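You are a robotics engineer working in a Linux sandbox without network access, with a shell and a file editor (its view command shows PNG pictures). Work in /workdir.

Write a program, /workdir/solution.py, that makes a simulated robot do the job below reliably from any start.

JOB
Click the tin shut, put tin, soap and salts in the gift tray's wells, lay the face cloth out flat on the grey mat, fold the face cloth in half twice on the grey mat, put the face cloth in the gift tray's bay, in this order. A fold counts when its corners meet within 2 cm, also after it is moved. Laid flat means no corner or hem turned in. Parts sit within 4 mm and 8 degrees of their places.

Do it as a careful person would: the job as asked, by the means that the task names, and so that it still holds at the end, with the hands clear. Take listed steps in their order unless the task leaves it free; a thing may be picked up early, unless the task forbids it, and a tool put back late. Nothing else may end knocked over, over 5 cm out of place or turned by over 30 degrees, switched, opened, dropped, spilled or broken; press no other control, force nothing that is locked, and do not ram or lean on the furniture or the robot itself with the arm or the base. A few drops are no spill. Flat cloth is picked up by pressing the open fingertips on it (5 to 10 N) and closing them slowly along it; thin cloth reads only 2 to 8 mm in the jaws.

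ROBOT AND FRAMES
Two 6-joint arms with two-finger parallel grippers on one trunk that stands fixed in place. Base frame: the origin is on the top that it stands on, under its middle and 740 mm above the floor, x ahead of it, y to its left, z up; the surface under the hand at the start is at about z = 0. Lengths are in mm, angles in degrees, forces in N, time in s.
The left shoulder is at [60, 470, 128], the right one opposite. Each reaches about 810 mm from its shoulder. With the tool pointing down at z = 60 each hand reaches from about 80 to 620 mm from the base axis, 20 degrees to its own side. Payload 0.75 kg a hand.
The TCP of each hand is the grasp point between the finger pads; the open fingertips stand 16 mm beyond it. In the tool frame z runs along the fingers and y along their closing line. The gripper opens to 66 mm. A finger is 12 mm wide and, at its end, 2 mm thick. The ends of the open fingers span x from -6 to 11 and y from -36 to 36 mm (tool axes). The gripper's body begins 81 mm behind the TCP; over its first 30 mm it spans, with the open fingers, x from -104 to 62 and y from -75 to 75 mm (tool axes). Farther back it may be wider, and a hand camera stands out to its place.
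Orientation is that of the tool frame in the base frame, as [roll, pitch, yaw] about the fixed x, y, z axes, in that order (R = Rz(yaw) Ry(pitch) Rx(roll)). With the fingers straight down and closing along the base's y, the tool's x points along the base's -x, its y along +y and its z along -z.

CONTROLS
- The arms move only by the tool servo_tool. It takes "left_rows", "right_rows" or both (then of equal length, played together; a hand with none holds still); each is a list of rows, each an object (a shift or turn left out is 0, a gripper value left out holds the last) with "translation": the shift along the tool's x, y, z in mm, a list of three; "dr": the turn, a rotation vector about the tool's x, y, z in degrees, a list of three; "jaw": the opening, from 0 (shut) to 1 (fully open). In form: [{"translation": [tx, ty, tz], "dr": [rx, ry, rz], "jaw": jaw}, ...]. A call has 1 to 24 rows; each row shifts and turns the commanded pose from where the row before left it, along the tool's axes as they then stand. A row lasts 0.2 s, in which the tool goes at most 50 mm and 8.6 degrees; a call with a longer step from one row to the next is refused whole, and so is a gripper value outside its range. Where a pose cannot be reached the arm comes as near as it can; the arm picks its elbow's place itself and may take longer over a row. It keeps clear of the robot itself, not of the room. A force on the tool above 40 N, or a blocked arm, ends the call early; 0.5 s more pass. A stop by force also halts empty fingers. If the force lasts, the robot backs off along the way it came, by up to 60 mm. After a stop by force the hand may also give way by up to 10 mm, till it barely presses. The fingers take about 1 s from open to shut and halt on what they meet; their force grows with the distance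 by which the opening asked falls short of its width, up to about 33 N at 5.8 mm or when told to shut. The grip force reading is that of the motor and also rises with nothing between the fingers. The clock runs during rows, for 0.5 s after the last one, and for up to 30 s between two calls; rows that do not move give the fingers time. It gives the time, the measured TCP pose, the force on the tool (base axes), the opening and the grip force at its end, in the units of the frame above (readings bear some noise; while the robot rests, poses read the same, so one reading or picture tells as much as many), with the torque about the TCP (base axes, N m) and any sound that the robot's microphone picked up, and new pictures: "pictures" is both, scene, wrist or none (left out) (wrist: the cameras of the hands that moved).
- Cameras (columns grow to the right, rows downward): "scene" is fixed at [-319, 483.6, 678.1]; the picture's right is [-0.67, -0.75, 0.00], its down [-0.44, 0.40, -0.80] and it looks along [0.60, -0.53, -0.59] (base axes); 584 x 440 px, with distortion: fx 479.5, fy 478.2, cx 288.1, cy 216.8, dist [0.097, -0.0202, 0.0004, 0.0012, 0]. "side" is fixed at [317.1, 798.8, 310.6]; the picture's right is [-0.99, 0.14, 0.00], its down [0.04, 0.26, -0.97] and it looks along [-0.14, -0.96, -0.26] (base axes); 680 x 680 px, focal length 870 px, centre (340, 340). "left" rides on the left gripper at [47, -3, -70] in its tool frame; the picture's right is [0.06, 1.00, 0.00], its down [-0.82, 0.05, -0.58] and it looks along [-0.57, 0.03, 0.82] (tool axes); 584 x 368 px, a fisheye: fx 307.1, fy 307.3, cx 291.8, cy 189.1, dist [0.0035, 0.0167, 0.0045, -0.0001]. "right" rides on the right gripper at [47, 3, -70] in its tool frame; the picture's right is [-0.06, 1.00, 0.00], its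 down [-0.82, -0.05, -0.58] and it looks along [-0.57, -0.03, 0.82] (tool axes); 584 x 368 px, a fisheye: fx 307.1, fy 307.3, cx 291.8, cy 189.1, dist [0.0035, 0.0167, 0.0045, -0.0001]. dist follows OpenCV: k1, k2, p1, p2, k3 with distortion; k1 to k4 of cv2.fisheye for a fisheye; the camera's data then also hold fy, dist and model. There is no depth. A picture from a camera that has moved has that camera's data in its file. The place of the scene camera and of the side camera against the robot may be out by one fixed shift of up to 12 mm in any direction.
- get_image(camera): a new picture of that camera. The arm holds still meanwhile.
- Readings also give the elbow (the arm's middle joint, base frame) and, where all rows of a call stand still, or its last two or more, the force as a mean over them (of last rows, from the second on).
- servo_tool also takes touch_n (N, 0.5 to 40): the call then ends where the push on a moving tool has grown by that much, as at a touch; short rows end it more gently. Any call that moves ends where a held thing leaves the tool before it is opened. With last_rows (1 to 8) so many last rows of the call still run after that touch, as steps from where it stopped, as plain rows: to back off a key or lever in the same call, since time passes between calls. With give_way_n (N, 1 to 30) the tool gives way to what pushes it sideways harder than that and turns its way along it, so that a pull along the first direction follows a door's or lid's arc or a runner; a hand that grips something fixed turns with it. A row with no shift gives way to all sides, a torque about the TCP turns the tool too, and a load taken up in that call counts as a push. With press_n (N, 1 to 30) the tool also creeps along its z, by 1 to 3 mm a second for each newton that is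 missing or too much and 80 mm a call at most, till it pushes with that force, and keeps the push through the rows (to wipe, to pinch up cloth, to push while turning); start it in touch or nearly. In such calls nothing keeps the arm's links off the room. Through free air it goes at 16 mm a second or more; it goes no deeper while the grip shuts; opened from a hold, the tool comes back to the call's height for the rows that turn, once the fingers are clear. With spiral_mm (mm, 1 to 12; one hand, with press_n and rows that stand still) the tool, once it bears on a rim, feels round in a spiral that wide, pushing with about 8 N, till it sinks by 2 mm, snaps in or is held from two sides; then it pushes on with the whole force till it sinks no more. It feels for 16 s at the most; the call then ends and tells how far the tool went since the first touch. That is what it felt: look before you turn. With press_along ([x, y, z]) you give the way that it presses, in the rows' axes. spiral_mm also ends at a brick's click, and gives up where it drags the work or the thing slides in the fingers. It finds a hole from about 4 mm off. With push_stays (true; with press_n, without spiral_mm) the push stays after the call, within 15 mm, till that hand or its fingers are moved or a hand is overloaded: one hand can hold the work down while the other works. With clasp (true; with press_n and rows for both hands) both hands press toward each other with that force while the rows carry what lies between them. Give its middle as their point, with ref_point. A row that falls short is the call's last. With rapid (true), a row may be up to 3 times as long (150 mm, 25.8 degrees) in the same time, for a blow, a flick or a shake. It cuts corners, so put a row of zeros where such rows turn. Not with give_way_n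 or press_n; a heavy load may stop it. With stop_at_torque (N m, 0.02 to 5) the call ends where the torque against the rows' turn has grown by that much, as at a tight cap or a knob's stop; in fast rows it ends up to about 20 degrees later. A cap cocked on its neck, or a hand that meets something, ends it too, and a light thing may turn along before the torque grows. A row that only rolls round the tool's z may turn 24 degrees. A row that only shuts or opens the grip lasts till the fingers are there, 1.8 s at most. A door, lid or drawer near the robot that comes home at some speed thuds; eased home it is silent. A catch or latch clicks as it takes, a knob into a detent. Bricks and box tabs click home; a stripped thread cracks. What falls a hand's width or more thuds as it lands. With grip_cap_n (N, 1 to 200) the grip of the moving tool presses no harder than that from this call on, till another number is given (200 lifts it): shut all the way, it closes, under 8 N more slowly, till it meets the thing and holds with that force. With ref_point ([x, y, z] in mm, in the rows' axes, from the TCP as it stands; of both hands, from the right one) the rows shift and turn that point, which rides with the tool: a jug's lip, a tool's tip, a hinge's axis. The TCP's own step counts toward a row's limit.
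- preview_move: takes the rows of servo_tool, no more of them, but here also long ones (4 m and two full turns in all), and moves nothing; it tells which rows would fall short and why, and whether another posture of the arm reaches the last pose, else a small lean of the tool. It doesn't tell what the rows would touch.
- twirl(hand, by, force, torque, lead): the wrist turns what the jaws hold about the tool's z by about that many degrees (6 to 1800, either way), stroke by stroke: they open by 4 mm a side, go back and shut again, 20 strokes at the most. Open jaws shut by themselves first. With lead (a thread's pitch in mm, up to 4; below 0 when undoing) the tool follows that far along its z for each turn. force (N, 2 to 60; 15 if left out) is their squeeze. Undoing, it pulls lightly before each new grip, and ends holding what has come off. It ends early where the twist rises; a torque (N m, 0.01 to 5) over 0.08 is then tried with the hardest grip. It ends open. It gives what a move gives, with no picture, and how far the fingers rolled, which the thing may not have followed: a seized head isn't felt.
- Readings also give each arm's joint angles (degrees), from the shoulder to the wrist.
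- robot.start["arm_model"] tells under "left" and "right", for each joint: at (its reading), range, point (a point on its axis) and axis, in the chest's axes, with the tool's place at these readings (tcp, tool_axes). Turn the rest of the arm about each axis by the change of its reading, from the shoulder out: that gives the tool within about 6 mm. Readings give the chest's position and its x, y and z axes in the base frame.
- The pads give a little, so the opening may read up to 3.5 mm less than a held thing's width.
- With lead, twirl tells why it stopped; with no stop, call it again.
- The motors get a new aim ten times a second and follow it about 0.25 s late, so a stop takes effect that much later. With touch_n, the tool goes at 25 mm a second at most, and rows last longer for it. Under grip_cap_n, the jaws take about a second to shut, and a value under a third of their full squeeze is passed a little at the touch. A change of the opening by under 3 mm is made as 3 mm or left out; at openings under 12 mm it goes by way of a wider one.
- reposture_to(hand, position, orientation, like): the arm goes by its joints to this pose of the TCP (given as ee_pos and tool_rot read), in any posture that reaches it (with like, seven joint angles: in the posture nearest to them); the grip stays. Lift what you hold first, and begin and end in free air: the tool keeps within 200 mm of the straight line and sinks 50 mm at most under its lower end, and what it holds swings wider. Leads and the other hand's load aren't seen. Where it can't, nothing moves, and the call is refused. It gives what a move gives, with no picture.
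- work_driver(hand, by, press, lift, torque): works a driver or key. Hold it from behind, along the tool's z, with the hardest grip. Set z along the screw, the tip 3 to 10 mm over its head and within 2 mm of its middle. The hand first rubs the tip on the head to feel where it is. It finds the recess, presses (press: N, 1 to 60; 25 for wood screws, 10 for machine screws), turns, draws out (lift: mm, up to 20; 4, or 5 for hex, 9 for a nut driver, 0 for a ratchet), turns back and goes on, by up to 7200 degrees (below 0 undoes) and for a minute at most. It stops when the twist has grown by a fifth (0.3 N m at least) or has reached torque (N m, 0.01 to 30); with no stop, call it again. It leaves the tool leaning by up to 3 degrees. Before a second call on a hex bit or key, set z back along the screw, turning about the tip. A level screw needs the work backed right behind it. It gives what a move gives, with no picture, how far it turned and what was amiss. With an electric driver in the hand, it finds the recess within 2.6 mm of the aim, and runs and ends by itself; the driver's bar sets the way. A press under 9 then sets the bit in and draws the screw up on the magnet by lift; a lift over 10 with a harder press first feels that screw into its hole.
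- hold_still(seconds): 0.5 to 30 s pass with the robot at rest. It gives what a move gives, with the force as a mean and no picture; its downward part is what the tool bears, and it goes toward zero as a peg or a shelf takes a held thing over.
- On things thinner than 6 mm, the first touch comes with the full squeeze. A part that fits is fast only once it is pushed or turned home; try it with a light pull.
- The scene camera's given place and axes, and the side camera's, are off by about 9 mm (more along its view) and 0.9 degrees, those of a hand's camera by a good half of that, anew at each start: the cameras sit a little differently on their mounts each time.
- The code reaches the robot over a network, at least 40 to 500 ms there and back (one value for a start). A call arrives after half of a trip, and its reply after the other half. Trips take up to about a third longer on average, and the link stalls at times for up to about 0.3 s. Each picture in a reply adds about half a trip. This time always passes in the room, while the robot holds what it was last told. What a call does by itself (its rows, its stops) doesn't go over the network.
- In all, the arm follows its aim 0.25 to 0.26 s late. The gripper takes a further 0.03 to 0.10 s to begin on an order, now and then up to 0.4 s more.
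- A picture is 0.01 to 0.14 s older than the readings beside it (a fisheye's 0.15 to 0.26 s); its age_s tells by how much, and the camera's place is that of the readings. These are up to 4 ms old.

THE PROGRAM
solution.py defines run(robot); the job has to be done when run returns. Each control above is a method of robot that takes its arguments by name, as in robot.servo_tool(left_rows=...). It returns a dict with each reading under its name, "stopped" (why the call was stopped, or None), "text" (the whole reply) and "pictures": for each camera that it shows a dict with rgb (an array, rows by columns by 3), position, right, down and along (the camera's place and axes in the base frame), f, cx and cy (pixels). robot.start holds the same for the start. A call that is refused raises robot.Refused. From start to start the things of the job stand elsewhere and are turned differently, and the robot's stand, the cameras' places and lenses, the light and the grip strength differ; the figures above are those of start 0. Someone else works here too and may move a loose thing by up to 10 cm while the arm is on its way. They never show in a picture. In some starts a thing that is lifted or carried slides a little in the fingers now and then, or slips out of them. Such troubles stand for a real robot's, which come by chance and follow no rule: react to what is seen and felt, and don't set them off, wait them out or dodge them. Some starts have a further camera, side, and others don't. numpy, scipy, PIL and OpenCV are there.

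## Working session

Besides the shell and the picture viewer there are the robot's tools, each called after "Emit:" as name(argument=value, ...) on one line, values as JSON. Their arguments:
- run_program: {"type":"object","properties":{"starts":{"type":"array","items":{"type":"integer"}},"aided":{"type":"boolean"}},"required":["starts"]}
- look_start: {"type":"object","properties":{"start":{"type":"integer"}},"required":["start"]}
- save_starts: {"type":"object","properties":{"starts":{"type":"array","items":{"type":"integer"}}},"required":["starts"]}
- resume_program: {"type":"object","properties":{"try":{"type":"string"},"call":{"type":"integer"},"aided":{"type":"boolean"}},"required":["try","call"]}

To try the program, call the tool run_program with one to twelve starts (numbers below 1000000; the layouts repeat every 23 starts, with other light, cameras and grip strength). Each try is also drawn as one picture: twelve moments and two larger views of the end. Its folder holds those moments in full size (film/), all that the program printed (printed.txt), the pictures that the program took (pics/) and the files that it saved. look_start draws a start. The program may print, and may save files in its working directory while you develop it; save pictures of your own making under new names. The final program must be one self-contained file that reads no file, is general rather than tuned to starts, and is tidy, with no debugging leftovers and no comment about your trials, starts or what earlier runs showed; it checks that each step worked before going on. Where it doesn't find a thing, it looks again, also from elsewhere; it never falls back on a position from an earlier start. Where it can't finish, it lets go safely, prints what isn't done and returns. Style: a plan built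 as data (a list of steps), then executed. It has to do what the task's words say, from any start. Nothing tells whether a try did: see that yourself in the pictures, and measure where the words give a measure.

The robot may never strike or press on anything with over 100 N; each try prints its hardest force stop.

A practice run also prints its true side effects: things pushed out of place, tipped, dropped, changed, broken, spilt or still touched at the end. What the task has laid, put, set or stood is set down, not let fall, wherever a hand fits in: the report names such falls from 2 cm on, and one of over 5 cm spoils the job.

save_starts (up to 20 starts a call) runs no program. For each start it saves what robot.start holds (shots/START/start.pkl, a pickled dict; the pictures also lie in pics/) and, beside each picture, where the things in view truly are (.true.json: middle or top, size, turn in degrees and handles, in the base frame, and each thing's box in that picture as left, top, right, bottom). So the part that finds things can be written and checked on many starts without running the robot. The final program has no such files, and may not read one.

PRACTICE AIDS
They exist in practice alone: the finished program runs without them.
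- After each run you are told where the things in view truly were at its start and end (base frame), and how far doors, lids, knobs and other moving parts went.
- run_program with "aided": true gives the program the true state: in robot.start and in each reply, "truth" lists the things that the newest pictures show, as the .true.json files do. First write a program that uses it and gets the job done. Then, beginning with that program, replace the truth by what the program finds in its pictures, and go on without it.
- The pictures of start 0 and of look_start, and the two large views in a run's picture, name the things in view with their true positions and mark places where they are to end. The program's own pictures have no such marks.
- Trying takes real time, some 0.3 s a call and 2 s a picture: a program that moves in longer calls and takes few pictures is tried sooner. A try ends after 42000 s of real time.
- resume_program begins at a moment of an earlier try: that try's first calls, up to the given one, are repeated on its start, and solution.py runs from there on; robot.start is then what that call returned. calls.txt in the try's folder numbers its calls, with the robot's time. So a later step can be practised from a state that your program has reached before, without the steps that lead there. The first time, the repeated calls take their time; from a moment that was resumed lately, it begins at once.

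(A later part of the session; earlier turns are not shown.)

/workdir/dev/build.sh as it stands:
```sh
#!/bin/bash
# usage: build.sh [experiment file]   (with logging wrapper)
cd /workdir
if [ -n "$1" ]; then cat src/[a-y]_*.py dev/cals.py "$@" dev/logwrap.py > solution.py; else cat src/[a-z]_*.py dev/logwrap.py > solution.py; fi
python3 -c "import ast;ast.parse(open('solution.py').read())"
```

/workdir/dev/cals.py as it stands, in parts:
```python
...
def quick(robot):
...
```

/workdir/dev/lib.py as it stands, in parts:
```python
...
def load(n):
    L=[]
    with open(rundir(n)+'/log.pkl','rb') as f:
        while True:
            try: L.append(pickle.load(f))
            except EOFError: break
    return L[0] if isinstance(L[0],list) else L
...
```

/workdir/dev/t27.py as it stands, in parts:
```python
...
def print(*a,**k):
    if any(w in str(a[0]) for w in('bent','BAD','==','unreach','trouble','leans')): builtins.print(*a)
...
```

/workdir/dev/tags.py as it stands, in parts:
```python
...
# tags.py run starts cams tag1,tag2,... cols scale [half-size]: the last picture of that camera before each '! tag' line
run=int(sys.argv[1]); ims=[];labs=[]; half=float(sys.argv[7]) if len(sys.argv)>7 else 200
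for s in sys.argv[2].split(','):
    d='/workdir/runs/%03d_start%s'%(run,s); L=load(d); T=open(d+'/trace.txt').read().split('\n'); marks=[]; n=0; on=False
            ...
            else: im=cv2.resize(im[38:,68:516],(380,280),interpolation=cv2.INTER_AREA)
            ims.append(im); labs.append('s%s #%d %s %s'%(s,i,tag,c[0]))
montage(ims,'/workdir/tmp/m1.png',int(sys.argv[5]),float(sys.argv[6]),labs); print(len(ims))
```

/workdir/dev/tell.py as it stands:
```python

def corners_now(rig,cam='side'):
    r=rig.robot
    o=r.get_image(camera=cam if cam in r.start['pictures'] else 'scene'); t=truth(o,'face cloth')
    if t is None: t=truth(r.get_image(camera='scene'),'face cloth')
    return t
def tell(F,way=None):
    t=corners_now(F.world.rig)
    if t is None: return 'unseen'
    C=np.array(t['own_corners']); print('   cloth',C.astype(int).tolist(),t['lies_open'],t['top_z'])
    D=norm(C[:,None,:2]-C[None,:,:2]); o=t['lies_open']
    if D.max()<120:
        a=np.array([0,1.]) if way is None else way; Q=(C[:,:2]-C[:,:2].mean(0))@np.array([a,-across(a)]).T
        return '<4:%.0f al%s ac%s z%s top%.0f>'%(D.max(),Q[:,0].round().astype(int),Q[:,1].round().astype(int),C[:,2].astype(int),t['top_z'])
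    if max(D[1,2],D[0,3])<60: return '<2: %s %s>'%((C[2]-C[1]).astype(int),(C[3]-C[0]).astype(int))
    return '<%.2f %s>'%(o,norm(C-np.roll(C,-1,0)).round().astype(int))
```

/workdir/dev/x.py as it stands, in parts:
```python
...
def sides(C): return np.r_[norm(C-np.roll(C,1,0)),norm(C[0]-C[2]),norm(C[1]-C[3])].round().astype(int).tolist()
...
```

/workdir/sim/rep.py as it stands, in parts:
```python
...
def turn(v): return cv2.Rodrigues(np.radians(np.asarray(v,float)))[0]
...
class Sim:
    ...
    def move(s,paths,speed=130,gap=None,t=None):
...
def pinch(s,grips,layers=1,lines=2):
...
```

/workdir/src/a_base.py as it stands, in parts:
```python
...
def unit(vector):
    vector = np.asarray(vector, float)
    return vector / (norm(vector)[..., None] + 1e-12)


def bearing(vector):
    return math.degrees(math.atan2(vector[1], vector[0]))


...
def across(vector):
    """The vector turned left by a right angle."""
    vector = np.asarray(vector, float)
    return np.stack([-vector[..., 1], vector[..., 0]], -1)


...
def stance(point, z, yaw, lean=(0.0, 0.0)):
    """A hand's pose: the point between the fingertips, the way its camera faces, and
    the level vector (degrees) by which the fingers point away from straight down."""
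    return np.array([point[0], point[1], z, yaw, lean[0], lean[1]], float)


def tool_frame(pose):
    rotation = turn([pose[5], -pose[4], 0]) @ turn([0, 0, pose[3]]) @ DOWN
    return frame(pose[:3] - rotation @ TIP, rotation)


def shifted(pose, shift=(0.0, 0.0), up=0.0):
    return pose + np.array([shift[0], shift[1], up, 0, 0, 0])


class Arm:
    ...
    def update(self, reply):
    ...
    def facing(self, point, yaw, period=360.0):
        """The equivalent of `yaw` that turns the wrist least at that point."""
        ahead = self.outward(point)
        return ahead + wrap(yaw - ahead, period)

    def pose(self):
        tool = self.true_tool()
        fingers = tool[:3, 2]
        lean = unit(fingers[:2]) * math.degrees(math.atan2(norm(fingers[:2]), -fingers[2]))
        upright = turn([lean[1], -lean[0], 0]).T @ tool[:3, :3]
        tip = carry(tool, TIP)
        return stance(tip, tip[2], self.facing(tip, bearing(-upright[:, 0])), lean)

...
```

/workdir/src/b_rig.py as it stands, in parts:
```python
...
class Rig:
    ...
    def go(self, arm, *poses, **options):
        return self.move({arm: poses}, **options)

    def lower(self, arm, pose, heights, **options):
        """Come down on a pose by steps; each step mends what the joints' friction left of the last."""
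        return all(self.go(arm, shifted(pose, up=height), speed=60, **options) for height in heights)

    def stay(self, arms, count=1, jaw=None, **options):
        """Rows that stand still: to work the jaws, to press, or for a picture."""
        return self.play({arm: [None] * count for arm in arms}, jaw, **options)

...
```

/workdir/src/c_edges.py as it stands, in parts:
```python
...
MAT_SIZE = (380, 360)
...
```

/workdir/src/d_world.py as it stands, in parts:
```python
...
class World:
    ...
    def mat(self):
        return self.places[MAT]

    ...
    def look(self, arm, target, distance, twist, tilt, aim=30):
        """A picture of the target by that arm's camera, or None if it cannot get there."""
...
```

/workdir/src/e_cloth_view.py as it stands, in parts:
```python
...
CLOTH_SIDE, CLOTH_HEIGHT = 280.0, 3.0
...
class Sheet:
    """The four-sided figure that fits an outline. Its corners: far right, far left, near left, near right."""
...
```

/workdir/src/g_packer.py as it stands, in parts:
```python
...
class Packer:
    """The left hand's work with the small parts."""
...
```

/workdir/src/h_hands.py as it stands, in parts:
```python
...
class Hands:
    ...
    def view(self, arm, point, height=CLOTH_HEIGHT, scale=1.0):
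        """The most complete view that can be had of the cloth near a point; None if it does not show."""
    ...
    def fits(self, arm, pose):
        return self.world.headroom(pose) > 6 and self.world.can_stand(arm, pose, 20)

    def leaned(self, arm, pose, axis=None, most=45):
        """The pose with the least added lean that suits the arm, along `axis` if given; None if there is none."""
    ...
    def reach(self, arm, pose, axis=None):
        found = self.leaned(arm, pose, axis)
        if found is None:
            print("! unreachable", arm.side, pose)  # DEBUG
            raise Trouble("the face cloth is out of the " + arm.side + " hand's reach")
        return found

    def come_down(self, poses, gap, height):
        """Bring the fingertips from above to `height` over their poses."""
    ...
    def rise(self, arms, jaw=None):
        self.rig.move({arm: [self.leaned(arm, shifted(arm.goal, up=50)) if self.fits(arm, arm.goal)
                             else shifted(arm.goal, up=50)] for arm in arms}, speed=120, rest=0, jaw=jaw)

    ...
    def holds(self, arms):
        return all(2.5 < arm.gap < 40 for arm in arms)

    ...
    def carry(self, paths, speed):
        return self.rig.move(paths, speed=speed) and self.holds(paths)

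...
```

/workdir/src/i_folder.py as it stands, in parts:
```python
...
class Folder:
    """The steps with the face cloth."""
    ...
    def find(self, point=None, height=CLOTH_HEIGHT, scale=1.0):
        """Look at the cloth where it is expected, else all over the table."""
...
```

```bash
cd /workdir && cat > dev/mkrs.py <<'E'
# writes dev/rs.py: what a resumed try needs of its start (arm model, tray place at that moment)
exec(open('/workdir/dev/lib.py').read())
out={}
for s in map(int,sys.argv[1:]):
    st=pickle.load(open(f'/workdir/shots/{s}/start.pkl','rb'))
    d={k:(v.tolist() if isinstance(v,np.ndarray) else v) for k,v in st.items() if k not in('pictures','text','truth')}
    d['pictures']={c:{k:([[[0,0,0]]] if k=='rgb' else v.tolist() if isinstance(v,np.ndarray) else v) for k,v in p.items()} for c,p in st['pictures'].items()}
    out[s]=d
open('/workdir/dev/rs.py','w').write('\nSTART0=%r\n'%out+'''
def resumed(robot,s):
    now=robot.start; robot.start=START0[s]; _,rig,W,L,R=quick(robot); rig.reply=now
    for a in W.arms: a.update(now); a.goal=a.pose(); a.aimed=a.joints
    P=Packer(W); F=Folder(W,P); mat,slack=W.mat[:2,3],(np.array(MAT_SIZE)-CLOTH_SIDE)/2-10
    F.goal=np.array([mat[0]+slack[0],np.clip(-195,mat[1]-slack[1],mat[1]+slack[1])])
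    return rig,W,L,R,P,F,F.hands
''')
E
python3 dev/mkrs.py 13 4 12 && wc -c dev/rs.py && cat > dev/u.py <<'E'

def trueC(F):
    t=corners_now(F.world.rig); return np.array(t['own_corners'],float)
def both_views(F):
    for c in('side','scene'): F.world.rig.robot.get_image(camera=c)
def safe(H,arm,p,axis=None):
    q=H.leaned(arm,p,axis,30)
    if q is None: q=H.leaned(arm,p,None,40); print('! bent',arm.side,p.round(),None if q is None else (q-p)[4:].round())
    return p if q is None else q
def uv(F,way,o=None):
    C=trueC(F); Q=(C[:,:2]-(C[:,:2].mean(0) if o is None else o))@np.array([way,-across(way)]).T
    return ' '.join('%d,%d,%d'%(round(a),round(b),round(z)) for (a,b),z in zip(Q,C[:,2]))
def under2(F,inset=16,v=0,force=6,gap=64,low=72,far=265,zend=20,iron=(0,3),dv=0,du=0,pics=False):
    H=F.hands; rig=H.rig; R=H.right; strip=Sheet(F.view.outline); c=strip.corners
    way=unit(c[1]+c[2]-c[0]-c[3]); ahead=-across(way); point=(c[1]+c[2])/2-way*inset+ahead*v
    C=trueC(F); order=np.argsort(C[:,:2]@way); off=(c[2:].mean(0)-C[:,:2].mean(0)); off=way*(off@way)+ahead*(off@ahead+3)
    print('! strip',strip.sides.round(),'off',off.round(),uv(F,way,point))
    G=H.reach(R,stance(point,0,R.facing(point,bearing(way))),way)
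    H.pinch({R:G},height=15,force=force,gap=gap); rel=R.pose()[:2]-point
    print('! took',rel.round(),uv(F,way,point))
    at=lambda u,z,w=0:safe(H,R,shifted(G,way*u+ahead*w,z),way)
    if not H.carry({R:[at(-3,40),at(-25,150),at(0,295)]},120): print('! lost')
    print('! hang',uv(F,way,point))
    if not H.carry({R:[at(u,z) for u,z in((-15,262),(-80,197),(-160,127),(-225,low),(-far,low),(-far+30,low))]},110): print('! lost')
    print('! half',uv(F,way,point))
    C=trueC(F); T=C[order[:2],:2].mean(0)+off+((point-(c[1]+c[2])/2)+(c[1]-c[2])/2)-point; u,w=T@way+du,T@ahead+dv
    print('! target %.0f %.0f'%(u,w))
    rig.go(R,at(u-60,low-5,w),at(u-18,zend+25,w),speed=90,rest=1)
    for x,z in((-4,zend+8),(0,zend)): rig.go(R,at(u+x,z,w),speed=60,rest=1,pictures='wrist' if x==0 and pics else None)
    print('! down',R.gap,tell(F,way))
    for k,f in enumerate(iron):
        if k: H.rise([R]); rig.stay([R],3,jaw=0); rig.lower(R,at(u,0,w),(40,30))
        if f: rig.stay([R],12,jaw=[0]*6+[16,32,48,gap],press_n=f)
        else: rig.stay([R],4,jaw=gap)
        print('! open',f,tell(F,way))
    H.rise([R]); print('! two',tell(F,way)); both_views(F)
    return point+way*(u+inset-70),way
E
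cat > dev/e14.py <<'E'

def run(robot):
    rig,W,L,R,P,F,H=resumed(robot,13); print('! V')
    F.find(F.goal,8.,0.85)
    point,way=under2(F,pics=True); F.find(point,14.,0.55)
E
grep -n "^#5[0-3]" runs/015_start13/trace.txt | cut -c1-150; dev/build.sh dev/rs.py dev/tell.py dev/u.py dev/e14.py
```

```text
10441 dev/rs.py
69:#50 t135.9 w521 L [259.8 428.4 243.7] F[ 5. -2.  3.] g22.2/0  
70:#51 t141.3 w532 R [ 236.2 -181.7  320.2] F[-2. -3. -4.] g65.9/0 ['right'] 
71:#52 t143.9 w537 R [ 236.2 -181.5  320.6] F[-2. -3. -2.] g0.0/20 ['right'] 
73:#53 get_image side
```

Emit:
resume_program(try="015_start13", call=52, aided=true)

```text
start 13: the program ran to its end; ended at 208 s after 36 calls; force stops 0; side effects: none; picture: runs/017_start13/film.png
truly, at the start (base frame, mm): scrub tin middle [195.0, 181.0, 23.0], turned 40.0 degrees; soap bar middle [330.0, 170.0, 20.0], turned 32.0 degrees; bath salt tube middle [271.0, 246.0, 37.0], turned 40.0 degrees; tin lid middle [258.0, 107.0, 12.0], turned 40.0 degrees; face cloth middle [306.0, -482.0, 23.0], its own corners [[293.0, -555.0, 7.0], [358.0, -481.0, 3.0], [296.0, -343.0, 3.0], [228.0, -554.0, 4.0]], 32% lying open; grey mat top [185.0, -210.0, 0.0], turned 90.0 degrees; gift tray's bay top [267.0, 171.0, 6.0], turned 40.0 degrees; gift tray middle [241.0, 203.0, 12.0], turned 40.0 degrees
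truly, at the end (base frame, mm): scrub tin middle [195.0, 181.0, 23.0], turned 40.0 degrees; soap bar middle [330.0, 170.0, 20.0], turned 32.0 degrees; bath salt tube middle [271.0, 246.0, 37.0], turned 40.0 degrees; tin lid middle [258.0, 107.0, 12.0], turned 40.0 degrees; face cloth middle [222.0, -243.0, 16.0], its own corners [[156.0, -174.0, 3.0], [150.0, -173.0, 9.0], [205.0, -211.0, 12.0], [188.0, -212.0, 12.0]], 27% lying open; grey mat top [185.0, -210.0, 0.0], turned 90.0 degrees; gift tray's bay top [267.0, 171.0, 6.0], turned 40.0 degrees; gift tray middle [241.0, 203.0, 12.0], turned 40.0 degrees
wall 329 s | ! V / ! strip [283. 140. 284. 138.] off [-2. -2.] -266,-57,8 -257,-66,3 19,-65,6 11,-69,12 / !  gaps [8.2] / ! took [-1.  2.] -259,-59,8 -250,-69,3 21,-44,7 13,-45,17 / ! hang -26,-54,66 -27,-64,71 18,-17,248 11,-21,252 / ! half -112,-71,3 -110,-77,9 -217,-20,27 -224,-27,33 / ! target -130 -6 / ! down 7.8 <4:67 al[ 17  18 -18 -17] ac[-22 -27  30  19] z[ 3  9  9 12] top48> / ! open 0 <4:67 al[ 17  18 -18 -18] ac[-20 -25  31  13] z[ 3  9 12 11] top42> / ! open 3 <4:67 al[ 17  19 -17 -18] ac[-20 -25  31  14] z[ 3  9 11  9] top38> / ! two <4:67 al[ 18  19 -17 -19] ac[-19 -25  31  14] z[ 3  9 12 12] top41>
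```

```bash
cd /workdir && python3 dev/tags.py 17 13 side took,hang,half,down,open:0,open:1,two 3 1.0 170 ; ls runs/017_start13/pics | tail -8; tail -5 runs/017_start13/trace.txt | cut -c1-200
```

```text
7
108_right.json
108_right.png
109_right.json
109_right.png
112_right.json
112_right.png
113_right.json
113_right.png
   view [ 223.8 -242.7] area 0.26 open 0.82
#34 t200.3 w314 R [ 232.8 -235.9  195.4] F[-2. -1. -2.] g65.9/0  
#35 t205.1 w324 R [ 222.5 -236.6  208.9] F[ 1.  2. -2.] g65.9/0 ['right'] 
#36 t207.7 w329 R [ 222.4 -236.7  209.9] F[-2. -1. -3.] g0.0/20 ['right'] 
   view [ 223.5 -242.5] area 0.26 open 1.00
```

View /workdir/tmp/m1.png

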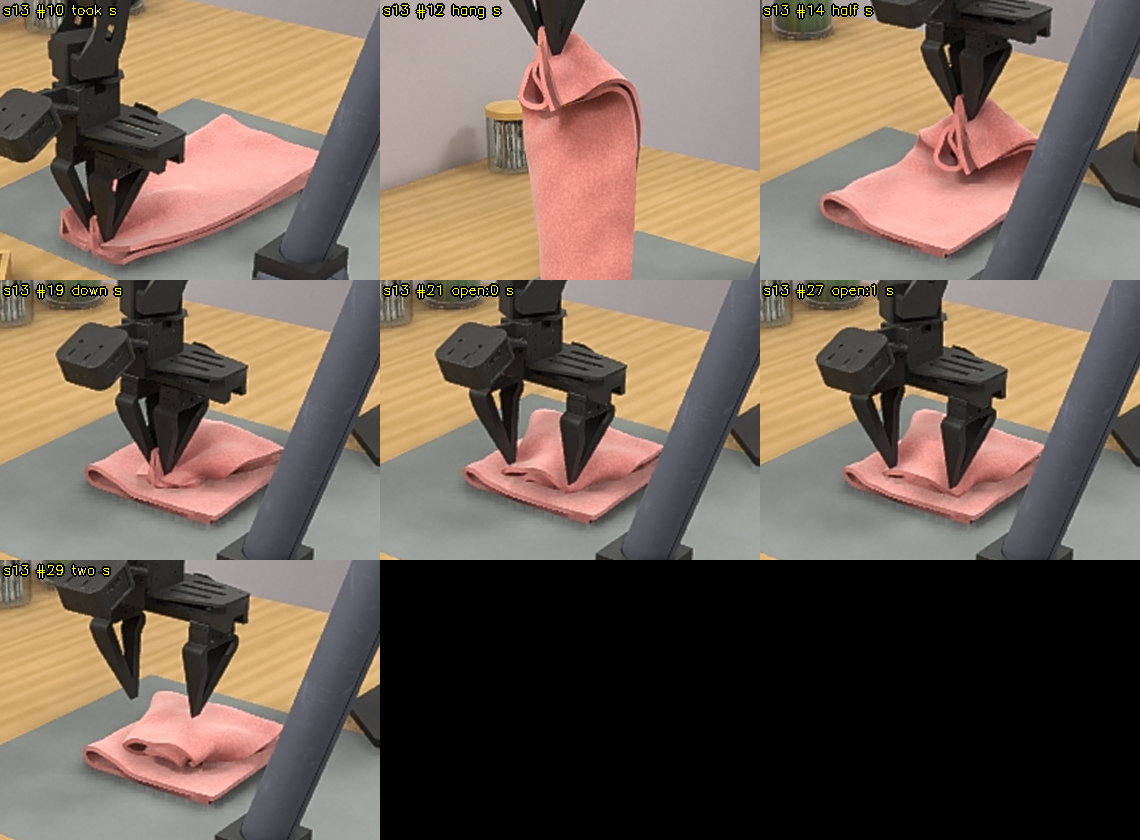

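```bash
cd /workdir && for d in runs/014_start{4,5,6,12,15} runs/015_start{13,7}; do echo $d; grep -E '^!|cloth \[' $d/trace.txt | sed -n '/^!  strip/,$p' | grep -E "^! (v|hang|lay|square|free| gaps)" | head -7 | cut -c1-110; done
```

```text
runs/014_start4
! v -9 180 0
!  gaps [8.4]
! hang <4:59 al[-17  14  27 -24] ac[ -5  33 -16 -12] z[61 45 71 66] top204>
! lay 190 45 100 <4:76 al[ -7 -17  30  -6] ac[ -5  39 -21 -13] z[3 3 5 8] top44>
! lay 250 25 100 <4:81 al[ -6 -19  35 -10] ac[ -3  36 -24  -9] z[3 3 6 8] top49>
! square [148. 145. 148. 147.] 11.9 <4:81 al[ -6 -20  35  -9] ac[ -3  36 -24  -9] z[3 3 6 8] top39>
!  gaps [9.2]
runs/014_start5
! v -4 145 22
!  gaps [8.8]
! hang <4:48 al[-25 -11  12  23] ac[-2  9  1 -8] z[53 49 50 57] top204>
! lay 190 45 40 <4:27 al[-6 -7  2 10] ac[ -7  11   5 -10] z[14 10  4  3] top46>
! lay 250 25 90 <4:26 al[-4 -7 -3 14] ac[-9  8  7 -7] z[14 11  3  3] top46>
! square [148. 143. 147. 145.] 4.4 <4:26 al[-4 -7 -3 14] ac[-9  8  7 -7] z[14 10  3  3] top40>
!  gaps [14.4]
runs/014_start6
! v -9 145 -22
!  gaps [9.2]
! hang <4:40 al[-24  -4  12  16] ac[ 0  1 -1  1] z[75 68 64 79] top208>
! lay 190 45 50 <4:35 al[ -6 -10  -8  24] ac[ 1  4 -2 -2] z[15  8  3  3] top42>
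! lay 250 25 100 <4:37 al[ -6 -12  -7  25] ac[-2  4 -2 -1] z[16  7  3  3] top46>
! square [151. 141. 153. 138.] 3.2 <4:37 al[ -6 -12  -8  25] ac[-2  4 -1 -1] z[16  7  3  3] top39>
! hangL 0 <4:41 al[-22  -1   9  14] ac[12  0 -4 -8] z[61 54 48 53] top183>
runs/014_start12
! v -4 180 22
!  gaps [8.5]
! hang <4:62 al[ -8  17  26 -35] ac[-5 12 -8  1] z[50 37 50 53] top212>
! lay 290 45 100 <4:35 al[ -2 -10  16  -3] ac[-2 17 -8 -7] z[11  3  4 20] top45>
! lay 220 35 100 <4:40 al[-5 -8 20 -7] ac[ -1  15 -13  -2] z[10  3  5 19] top44>
! square [142. 140. 151. 139.] 4.7 <4:40 al[-5 -9 20 -6] ac[  0  16 -13  -3] z[10  3  5 19] top38>
!  gaps [7.2]
runs/014_start15
! v -9 180 -22
!  gaps [8.6]
! hang <4:45 al[-23 -17  18  22] ac[ 3 -2 -7  7] z[80 74 72 80] top208>
! lay 290 45 90 <4:31 al[-4 -7 -8 19] ac[ 1 -6 -6 10] z[17 11  3  3] top46>
! lay 220 35 100 <4:35 al[-7 -6 -7 21] ac[ 3 -9 -6 12] z[16 10  3  3] top49>
! square [146. 139. 156. 138.] 4.0 <4:35 al[-7 -6 -7 21] ac[ 3 -9 -6 12] z[16 10  3  3] top47>
!  gaps [12.5]
runs/015_start13
! v lean1 40 off 22 lean 60
!  gaps [8.6]
! hang <4:43 al[ 18  14 -13 -20] ac[-9 -1  0 10] z[50 39 32 52] top202>
! lay <4:43 al[ 22  -1 -20  -1] ac[-11   0   1  11] z[ 3  3  4 14] top42>
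! free <4:44 al[ 22  -1 -20  -1] ac[-11  -1   1  10] z[ 3  3  5 15] top33>
!  gaps [9.3]
!  gaps [11.0]
runs/015_start7
! v lean1 40 off 52 lean 60
!  gaps [9.0]
! hang <4:72 al[ 25 -22 -34  32] ac[-24  11  18  -5] z[35 63 63 46] top217>
! lay <4:74 al[-16  10  12  -6] ac[-37  19  32 -14] z[3 3 3 3] top41>
! free <4:74 al[-16  10  11  -5] ac[-37  18  32 -14] z[3 3 3 3] top44>
!  gaps [13.6]
!  gaps [0.0]
```

```bash
cd /workdir && cat >> dev/u.py <<'E'
def grab(H,grips,height=8.0,force=5.0,gap=60.0,pictures=None):
    if H.come_down(grips,gap,height): H.rig.stay(grips,11,jaw=[gap]*7+[gap*2/3,gap/3,0],pictures=pictures,press_n=force)
    print('!  gaps',[a.gap for a in grips]); return H.holds(grips)
def rot(v,a): return turn([0,0,a])[:2,:2]@v
def corner2(F,depth=26,force=2.5,gap=66,drag=27,spin=-18,low=72,far=270,zend=16,come=45):
    H=F.hands; rig=H.rig; R=H.right; strip=Sheet(F.view.outline); c=strip.corners
    way=unit(c[1]+c[2]-c[0]-c[3]); ahead=-across(way); d=unit(ahead-way); point=c[2]+d*depth
    C=trueC(F); order=np.argsort(C[:,:2]@way); off=(c[2:].mean(0)-C[:,:2].mean(0)); off=way*(off@way)+ahead*(off@ahead+3)
    print('! strip',strip.sides.round(),'off',off.round(),uv(F,way,c[2]))
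    G=H.reach(R,stance(point,0,R.facing(point,bearing(d),180)),d)
    grab(H,{R:G},5,force,gap); print('! took',uv(F,way,c[2])); G[:2]=R.pose()[:2]
    C=trueC(F); rel=G[:2]-C[order[2:],:2].mean(0)-off
    D=rot(-way,drag); O=c[2]+ahead*0
    at=lambda p,z,s=spin:safe(H,R,stance(p,z,G[3]+s))
    if not H.carry({R:[at(G[:2]+d*3,40,0),at(G[:2]+d*25,150,0),at(O,325)]},120): print('! lost')
    print('! hang',uv(F,way,c[2]))
    if not H.carry({R:[at(O+D*u,z) for u,z in((15,290),(85,220),(165,140),(235,low),(far,low))]},110): print('! lost')
    print('! half',uv(F,way,c[2]))
    C=trueC(F); T=C[order[:2],:2].mean(0)+off+rel; e=rot(-way,come)
    rig.go(R,at(T+e*150,low+15,0),at(T+e*70,low-10,0),at(T+e*20,zend+22,0),speed=90,rest=1); print('! near',uv(F,way,c[2]))
    for x,z in((4,zend+8),(0,zend)): rig.go(R,at(T+e*x,z,0),speed=60,rest=1)
    print('! down',R.gap,tell(F,way))
    rig.stay([R],4,jaw=gap); print('! open',tell(F,way))
    H.rise([R]); print('! two',tell(F,way)); both_views(F)
    return T+d*75,way
E
cat > dev/e14.py <<'E'

def run(robot):
    rig,W,L,R,P,F,H=resumed(robot,13); print('! V')
    import os
    try: open('/workdir/tmp/count.txt','a').write('x'); print('! file',len(open('/workdir/tmp/count.txt').read()))
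    except Exception as e: print('! nofile',e,os.getcwd())
    F.find(F.goal,8.,0.85)
    point,way=corner2(F); W.look(R,point,260,150,-15)
E
dev/build.sh dev/rs.py dev/tell.py dev/u.py dev/e14.py
```

```text
(no output)
```

Emit:
resume_program(try="015_start13", call=52, aided=true)

```text
start 13: the program ran to its end; ended at 182 s after 28 calls; force stops 0; side effects: none; picture: runs/018_start13/film.png
truly, at the start (base frame, mm): scrub tin middle [195.0, 181.0, 23.0], turned 40.0 degrees; soap bar middle [330.0, 170.0, 20.0], turned 32.0 degrees; bath salt tube middle [271.0, 246.0, 37.0], turned 40.0 degrees; tin lid middle [258.0, 107.0, 12.0], turned 40.0 degrees; face cloth middle [306.0, -482.0, 23.0], its own corners [[293.0, -555.0, 7.0], [358.0, -481.0, 3.0], [296.0, -343.0, 3.0], [228.0, -554.0, 4.0]], 32% lying open; grey mat top [185.0, -210.0, 0.0], turned 90.0 degrees; gift tray's bay top [267.0, 171.0, 6.0], turned 40.0 degrees; gift tray middle [241.0, 203.0, 12.0], turned 40.0 degrees
truly, at the end (base frame, mm): scrub tin middle [195.0, 181.0, 23.0], turned 40.0 degrees; soap bar middle [330.0, 170.0, 20.0], turned 32.0 degrees; bath salt tube middle [271.0, 246.0, 37.0], turned 40.0 degrees; tin lid middle [258.0, 107.0, 12.0], turned 40.0 degrees; face cloth middle [195.0, -207.0, 16.0], its own corners [[109.0, -144.0, 3.0], [135.0, -129.0, 8.0], [126.0, -166.0, 17.0], [121.0, -175.0, 31.0]], 29% lying open; grey mat top [185.0, -210.0, 0.0], turned 90.0 degrees; gift tray's bay top [267.0, 171.0, 6.0], turned 40.0 degrees; gift tray middle [241.0, 203.0, 12.0], turned 40.0 degrees
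wall 249 s | ! V / ! file 1 / ! strip [283. 140. 284. 138.] off [-2. -2.] -283,13,8 -273,3,3 2,4,6 -5,1,12 / !  gaps [6.7] / ! took -275,8,8 -267,-1,3 -7,1,4 -17,14,24 / ! hang -17,-81,99 -10,-77,103 12,-11,328 -1,-2,347 / ! half -148,-53,3 -123,-37,12 -225,109,75 -239,118,95 / ! near -129,-56,3 -109,-35,9 -147,-31,41 -156,-17,62 / ! down 4.5 <4:46 al[  7  25 -10 -21] ac[-17   8  -2  11] z[ 4  8 21 40] top54> / ! open <4:51 al[ 11  25 -13 -23] ac[-14  13   4  -3] z[ 3  7 14 31] top53> / ! two <4:48 al[  9  25 -12 -22] ac[-14  11   4  -1] z[ 3  8 17 31] top53>
```

```bash
cd /workdir && python3 dev/tags.py 18 13 side took,hang,half,near,down,two 3 1.0 170
```

```text
6
```

View /workdir/tmp/m1.png

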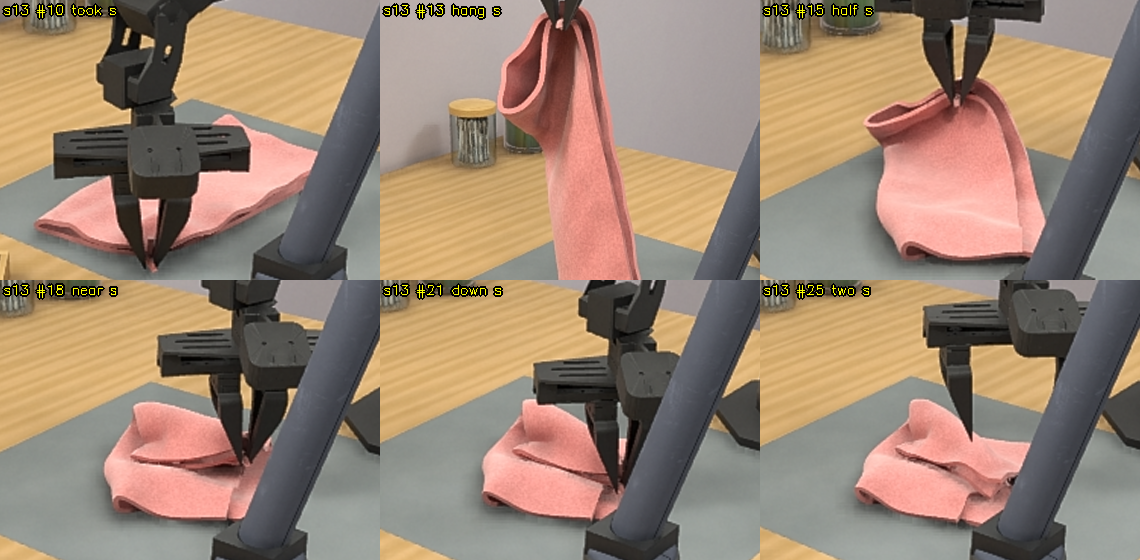

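```bash
cd /workdir && cat >> dev/u.py <<'E'
def variant():
    import fcntl
    with open('/workdir/tmp/count.txt','a+') as f:
        fcntl.flock(f,fcntl.LOCK_EX); f.seek(0); n=len(f.read()); f.write('x')
    return n
def over2(F,depth=57,gap=64,force=6,v=0,lean=55,zend=24,rise=85,left=False,short=4,opening=40,lean0=0):
    H=F.hands; rig=H.rig; R=H.right; strip=Sheet(F.view.outline); c=strip.corners
    way=unit(c[1]+c[2]-c[0]-c[3]); ahead=-across(way); first,last=(c[0]+c[3])/2,(c[1]+c[2])/2
    if left: way,first,last=-way,last,first
    point=first+way*(depth-gap/2)+ahead*v
    C=trueC(F); order=np.argsort(C[:,:2]@way); off=(c[2:].mean(0)-C[:,:2].mean(0)); off=way*(off@way)
    print('! strip',strip.sides.round(),'off',off.round(),uv(F,way,point))
    G=H.reach(R,stance(point,0,R.facing(point,bearing(ahead),180),way*(lean0+7*(depth<gap))),ahead)
    grab(H,{R:G},12,force,gap); print('! took',(R.pose()[:2]-point).round(),uv(F,way,point))
    C=trueC(F); end=point+way*((C[order[2:],:2].mean(0)+off-point)@way-depth-short)
    while not all(H.fits(R,stance(end+way*a,zend+b,G[3],-way*lean)) for a,b in((0,0),(25,35))): lean-=2
    G[2]=R.goal[2]; E=stance(end,zend,G[3],-way*lean)
    def arc(t):
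        p=G+(E-G)*(1-math.cos(t))/2; p[2]+=rise*math.sin(t); p[4:]=G[4:]+(E[4:]-G[4:])*np.clip((t-.8)/1.9,0,1); return safe(H,R,p,ahead) if t<3.1 else p
    path=[arc(t) for t in np.linspace(0,math.pi,11)[1:]]
    if not H.carry({R:path[:5]},90): print('! lost')
    print('! apex',uv(F,way,point))
    rig.move({R:path[5:]},speed=80,rest=2); print('! down',lean,R.gap,uv(F,way,end))
    rig.stay([R],3,jaw=opening); print('! open',tell(F,way))
    back=R.goal-np.r_[45*tool_frame(R.goal)[:3,2],0,0,0]; rig.go(R,back,safe(H,R,shifted(back,up=50),way),speed=70,rest=1)
    print('! two',tell(F,way)); both_views(F)
    return end,way
E
cat > dev/e14.py <<'E'

def run(robot):
    rig,W,L,R,P,F,H=resumed(robot,13); kw=[dict(),dict(depth=68,gap=62),dict(depth=42,gap=60)][variant()]; print('! V',kw)
    F.find(F.goal,8.,0.85)
    point,way=over2(F,**kw)
E
sed -i 's/^    rig,W,L,R,P,F,H=resumed(robot,13); kw/    rig,W,L,R,P,F,H=resumed(robot,13); kw/' dev/e14.py; : > tmp/count.txt; dev/build.sh dev/rs.py dev/tell.py dev/u.py dev/e14.py
```

```text
(no output)
```

Emit:
resume_program(try="015_start13", call=52, aided=true)

```text
start 13: the program ran to its end; ended at 175 s after 22 calls; force stops 0; side effects: none; picture: runs/019_start13/film.png
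truly, at the start (base frame, mm): scrub tin middle [195.0, 181.0, 23.0], turned 40.0 degrees; soap bar middle [330.0, 170.0, 20.0], turned 32.0 degrees; bath salt tube middle [271.0, 246.0, 37.0], turned 40.0 degrees; tin lid middle [258.0, 107.0, 12.0], turned 40.0 degrees; face cloth middle [306.0, -482.0, 23.0], its own corners [[293.0, -555.0, 7.0], [358.0, -481.0, 3.0], [296.0, -343.0, 3.0], [228.0, -554.0, 4.0]], 32% lying open; grey mat top [185.0, -210.0, 0.0], turned 90.0 degrees; gift tray's bay top [267.0, 171.0, 6.0], turned 40.0 degrees; gift tray middle [241.0, 203.0, 12.0], turned 40.0 degrees
truly, at the end (base frame, mm): scrub tin middle [195.0, 181.0, 23.0], turned 40.0 degrees; soap bar middle [330.0, 170.0, 20.0], turned 32.0 degrees; bath salt tube middle [271.0, 246.0, 37.0], turned 40.0 degrees; tin lid middle [258.0, 107.0, 12.0], turned 40.0 degrees; face cloth middle [229.0, -144.0, 12.0], its own corners [[176.0, -70.0, 16.0], [160.0, -101.0, 21.0], [168.0, -65.0, 5.0], [162.0, -76.0, 12.0]], 28% lying open; grey mat top [185.0, -210.0, 0.0], turned 90.0 degrees; gift tray's bay top [267.0, 171.0, 6.0], turned 40.0 degrees; gift tray middle [241.0, 203.0, 12.0], turned 40.0 degrees
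wall 211 s | ! V {} / ! strip [283. 140. 284. 138.] off [-0. -2.] -24,-57,8 -14,-67,3 261,-66,6 254,-69,12 / !  gaps [7.8] / ! took [0. 4.] -32,-40,13 -30,-52,6 241,-66,6 231,-71,12 / ! apex 61,-50,109 64,-61,98 237,-66,6 225,-70,12 / ! down 47 6.9 -9,-53,42 -16,-62,38 63,-66,6 52,-70,12 / ! open <4:36 al[  8 -22  13   2] ac[11 -6  0 -5] z[21 21  5 12] top45> / ! two <4:37 al[  8 -23  13   2] ac[ 9 -6  1 -5] z[16 21  5 12] top41>
```

Emit:
resume_program(try="015_start13", call=52, aided=true)

```text
start 13: the program ran to its end; ended at 175 s after 22 calls; force stops 0; side effects: none; picture: runs/020_start13/film.png
truly, at the start (base frame, mm): scrub tin middle [195.0, 181.0, 23.0], turned 40.0 degrees; soap bar middle [330.0, 170.0, 20.0], turned 32.0 degrees; bath salt tube middle [271.0, 246.0, 37.0], turned 40.0 degrees; tin lid middle [258.0, 107.0, 12.0], turned 40.0 degrees; face cloth middle [306.0, -482.0, 23.0], its own corners [[293.0, -555.0, 7.0], [358.0, -481.0, 3.0], [296.0, -343.0, 3.0], [228.0, -554.0, 4.0]], 32% lying open; grey mat top [185.0, -210.0, 0.0], turned 90.0 degrees; gift tray's bay top [267.0, 171.0, 6.0], turned 40.0 degrees; gift tray middle [241.0, 203.0, 12.0], turned 40.0 degrees
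truly, at the end (base frame, mm): scrub tin middle [195.0, 181.0, 23.0], turned 40.0 degrees; soap bar middle [330.0, 170.0, 20.0], turned 32.0 degrees; bath salt tube middle [271.0, 246.0, 37.0], turned 40.0 degrees; tin lid middle [258.0, 107.0, 12.0], turned 40.0 degrees; face cloth middle [228.0, -140.0, 12.0], its own corners [[174.0, -66.0, 15.0], [156.0, -98.0, 20.0], [168.0, -61.0, 5.0], [164.0, -69.0, 11.0]], 28% lying open; grey mat top [185.0, -210.0, 0.0], turned 90.0 degrees; gift tray's bay top [267.0, 171.0, 6.0], turned 40.0 degrees; gift tray middle [241.0, 203.0, 12.0], turned 40.0 degrees
wall 159 s | ! V {'depth': 68, 'gap': 62} / ! strip [283. 140. 284. 138.] off [-0. -2.] -36,-57,8 -26,-67,3 249,-66,6 242,-69,12 / !  gaps [9.0] / ! took [2. 1.] -39,-37,4 -35,-50,3 232,-67,6 224,-71,12 / ! apex 47,-55,102 59,-69,90 232,-67,6 224,-71,12 / ! down 49 7.7 -20,-60,35 -11,-74,32 78,-67,6 70,-70,12 / ! open <4:90 al[-44 -39  46  38] ac[ 5 -6  2 -2] z[39 35  6 12] top65> / ! two <4:39 al[  8 -25  13   4] ac[ 8 -9  2 -2] z[15 20  5 11] top42>
```

Emit:
resume_program(try="015_start13", call=52, aided=true)

```text
start 13: the program ran to its end; ended at 175 s after 22 calls; force stops 0; side effects: none; picture: runs/021_start13/film.png
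truly, at the start (base frame, mm): scrub tin middle [195.0, 181.0, 23.0], turned 40.0 degrees; soap bar middle [330.0, 170.0, 20.0], turned 32.0 degrees; bath salt tube middle [271.0, 246.0, 37.0], turned 40.0 degrees; tin lid middle [258.0, 107.0, 12.0], turned 40.0 degrees; face cloth middle [306.0, -482.0, 23.0], its own corners [[293.0, -555.0, 7.0], [358.0, -481.0, 3.0], [296.0, -343.0, 3.0], [228.0, -554.0, 4.0]], 32% lying open; grey mat top [185.0, -210.0, 0.0], turned 90.0 degrees; gift tray's bay top [267.0, 171.0, 6.0], turned 40.0 degrees; gift tray middle [241.0, 203.0, 12.0], turned 40.0 degrees
truly, at the end (base frame, mm): scrub tin middle [195.0, 181.0, 23.0], turned 40.0 degrees; soap bar middle [330.0, 170.0, 20.0], turned 32.0 degrees; bath salt tube middle [271.0, 246.0, 37.0], turned 40.0 degrees; tin lid middle [258.0, 107.0, 12.0], turned 40.0 degrees; face cloth middle [229.0, -146.0, 12.0], its own corners [[181.0, -74.0, 16.0], [161.0, -104.0, 20.0], [169.0, -63.0, 6.0], [165.0, -71.0, 12.0]], 29% lying open; grey mat top [185.0, -210.0, 0.0], turned 90.0 degrees; gift tray's bay top [267.0, 171.0, 6.0], turned 40.0 degrees; gift tray middle [241.0, 203.0, 12.0], turned 40.0 degrees
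wall 121 s | ! V {'depth': 42, 'gap': 60} / ! strip [283. 140. 284. 138.] off [-0. -3.] -10,-57,8 -1,-66,3 274,-66,6 267,-69,12 / !  gaps [10.6] / ! took [0. 3.] -24,-46,26 -16,-59,21 255,-65,6 246,-69,12 / ! apex 86,-54,112 91,-69,100 255,-65,6 246,-69,12 / ! down 45 9.4 17,-56,39 11,-70,23 53,-65,6 45,-69,12 / ! open <4:41 al[  3 -25  15   7] ac[12 -6 -1 -4] z[20 20  6 12] top38> / ! two <4:42 al[  4 -26  15   7] ac[12 -7 -1 -4] z[16 20  6 12] top37>
```

```bash
cd /workdir && sed -i "s/^run=int(sys.argv\[1\]); ims/ims/; s/^for s in sys.argv\[2\].split(','):/for run,s in [(int(r),s) for r in sys.argv[1].split(',') for s in sys.argv[2].split(',')]:/; s/labs.append('s%s #%d %s %s'%(s,i,tag,c\[0\]))/labs.append('%d s%s #%d %s %s'%(run,s,i,tag,c[0]))/" dev/tags.py && python3 dev/tags.py 19,20,21 13 side took,apex,down,two 4 0.85 150
```

```text
12
```

View /workdir/tmp/m1.png

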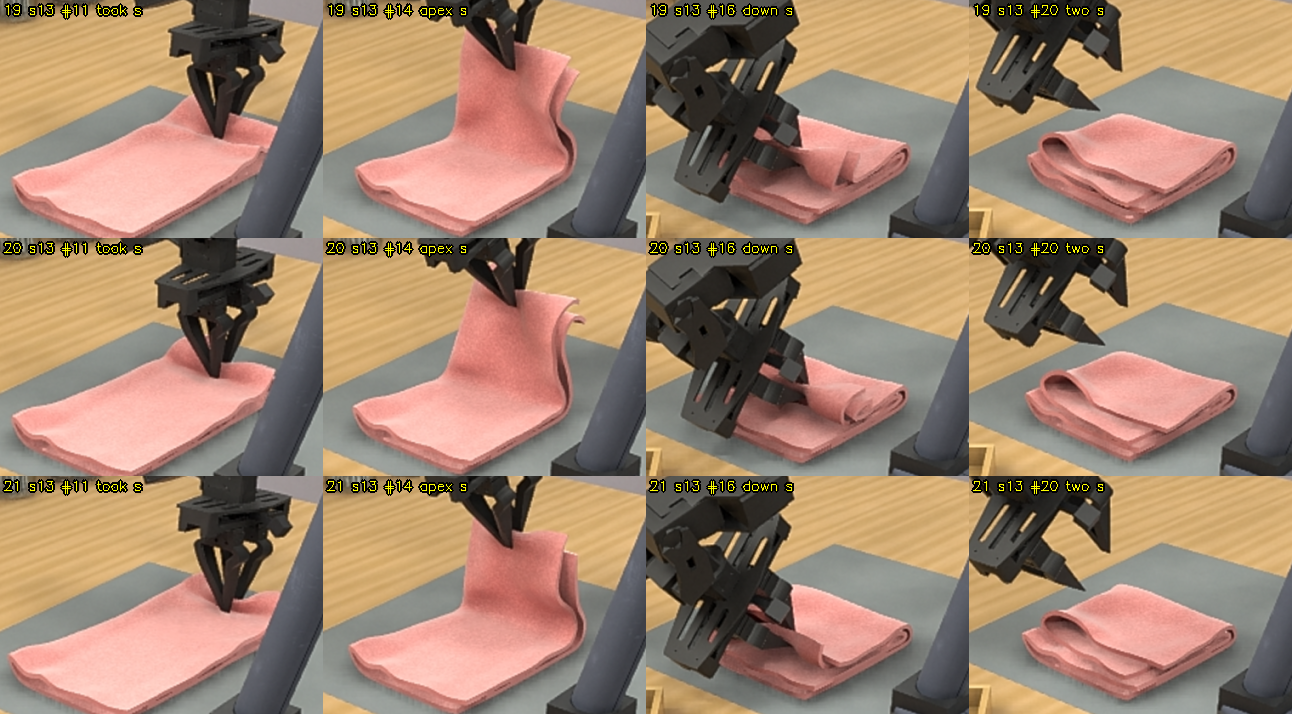

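```bash
cd /workdir
sed -i 's/kw=\[dict(),dict(depth=68,gap=62),dict(depth=42,gap=60)\]/kw=[dict(left=True,depth=50,gap=60,short=-3),dict(v=-44,depth=50,gap=60,short=0)]/' dev/e14.py; : > tmp/count.txt; dev/build.sh dev/rs.py dev/tell.py dev/u.py dev/e14.py
```

```text
(no output)
```

Emit:
resume_program(try="015_start13", call=52, aided=true)

```text
start 13: the program ran to its end; ended at 176 s after 22 calls; force stops 0; side effects: none; picture: runs/022_start13/film.png
truly, at the start (base frame, mm): scrub tin middle [195.0, 181.0, 23.0], turned 40.0 degrees; soap bar middle [330.0, 170.0, 20.0], turned 32.0 degrees; bath salt tube middle [271.0, 246.0, 37.0], turned 40.0 degrees; tin lid middle [258.0, 107.0, 12.0], turned 40.0 degrees; face cloth middle [306.0, -482.0, 23.0], its own corners [[293.0, -555.0, 7.0], [358.0, -481.0, 3.0], [296.0, -343.0, 3.0], [228.0, -554.0, 4.0]], 32% lying open; grey mat top [185.0, -210.0, 0.0], turned 90.0 degrees; gift tray's bay top [267.0, 171.0, 6.0], turned 40.0 degrees; gift tray middle [241.0, 203.0, 12.0], turned 40.0 degrees
truly, at the end (base frame, mm): scrub tin middle [195.0, 181.0, 23.0], turned 40.0 degrees; soap bar middle [330.0, 170.0, 20.0], turned 32.0 degrees; bath salt tube middle [271.0, 246.0, 37.0], turned 40.0 degrees; tin lid middle [258.0, 107.0, 12.0], turned 40.0 degrees; face cloth middle [227.0, -251.0, 12.0], its own corners [[167.0, -322.0, 8.0], [158.0, -312.0, 3.0], [165.0, -311.0, 20.0], [163.0, -320.0, 13.0]], 27% lying open; grey mat top [185.0, -210.0, 0.0], turned 90.0 degrees; gift tray's bay top [267.0, 171.0, 6.0], turned 40.0 degrees; gift tray middle [241.0, 203.0, 12.0], turned 40.0 degrees
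wall 134 s | ! V {'left': True, 'depth': 50, 'gap': 60, 'short': -3} / ! strip [283. 140. 284. 138.] off [-0. -2.] 262,57,8 253,67,3 -22,66,6 -15,69,12 / !  gaps [7.5] / ! took [ 1. -2.] 240,59,8 231,68,3 -38,48,7 -34,56,10 / ! apex 240,59,8 231,68,3 64,53,116 69,60,116 / ! down 55 7.2 50,58,8 40,68,3 -9,53,55 6,63,44 / ! open <4:14 al[ 6 -4 -5  4] ac[-4  7 -2 -1] z[ 8  3 23 17] top39> / ! two <4:13 al[ 6 -4 -5  4] ac[-4  5 -2  0] z[ 8  3 20 13] top37>
```

Emit:
resume_program(try="015_start13", call=52, aided=true)

```text
start 13: the program ran to its end; ended at 175 s after 22 calls; force stops 0; side effects: none; picture: runs/023_start13/film.png
truly, at the start (base frame, mm): scrub tin middle [195.0, 181.0, 23.0], turned 40.0 degrees; soap bar middle [330.0, 170.0, 20.0], turned 32.0 degrees; bath salt tube middle [271.0, 246.0, 37.0], turned 40.0 degrees; tin lid middle [258.0, 107.0, 12.0], turned 40.0 degrees; face cloth middle [306.0, -482.0, 23.0], its own corners [[293.0, -555.0, 7.0], [358.0, -481.0, 3.0], [296.0, -343.0, 3.0], [228.0, -554.0, 4.0]], 32% lying open; grey mat top [185.0, -210.0, 0.0], turned 90.0 degrees; gift tray's bay top [267.0, 171.0, 6.0], turned 40.0 degrees; gift tray middle [241.0, 203.0, 12.0], turned 40.0 degrees
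truly, at the end (base frame, mm): scrub tin middle [195.0, 181.0, 23.0], turned 40.0 degrees; soap bar middle [330.0, 170.0, 20.0], turned 32.0 degrees; bath salt tube middle [271.0, 246.0, 37.0], turned 40.0 degrees; tin lid middle [258.0, 107.0, 12.0], turned 40.0 degrees; face cloth middle [220.0, -139.0, 13.0], its own corners [[168.0, -70.0, 21.0], [153.0, -94.0, 31.0], [159.0, -61.0, 5.0], [154.0, -69.0, 11.0]], 28% lying open; grey mat top [185.0, -210.0, 0.0], turned 90.0 degrees; gift tray's bay top [267.0, 171.0, 6.0], turned 40.0 degrees; gift tray middle [241.0, 203.0, 12.0], turned 40.0 degrees
wall 119 s | ! V {'v': -44, 'depth': 50, 'gap': 60, 'short': 0} / ! strip [283. 140. 284. 138.] off [-0. -2.] -19,-13,8 -9,-22,3 266,-22,6 259,-25,12 / !  gaps [9.0] / ! took [1. 4.] -1,-12,17 -5,-16,6 245,-32,6 236,-36,12 / ! apex 94,-14,111 84,-19,98 245,-32,6 236,-36,12 / ! down 47 6.4 10,-15,35 -7,-21,28 55,-33,5 46,-37,12 / ! open <4:33 al[ -5 -17  16   7] ac[11 -4 -2 -5] z[39 30  7 14] top46> / ! two <4:34 al[  4 -21  13   4] ac[ 9 -5  0 -5] z[21 31  5 11] top45>
```

```bash
cd /workdir && python3 dev/tags.py 22,23 13 side took,apex,down,two 4 0.85 150
```

```text
8
```

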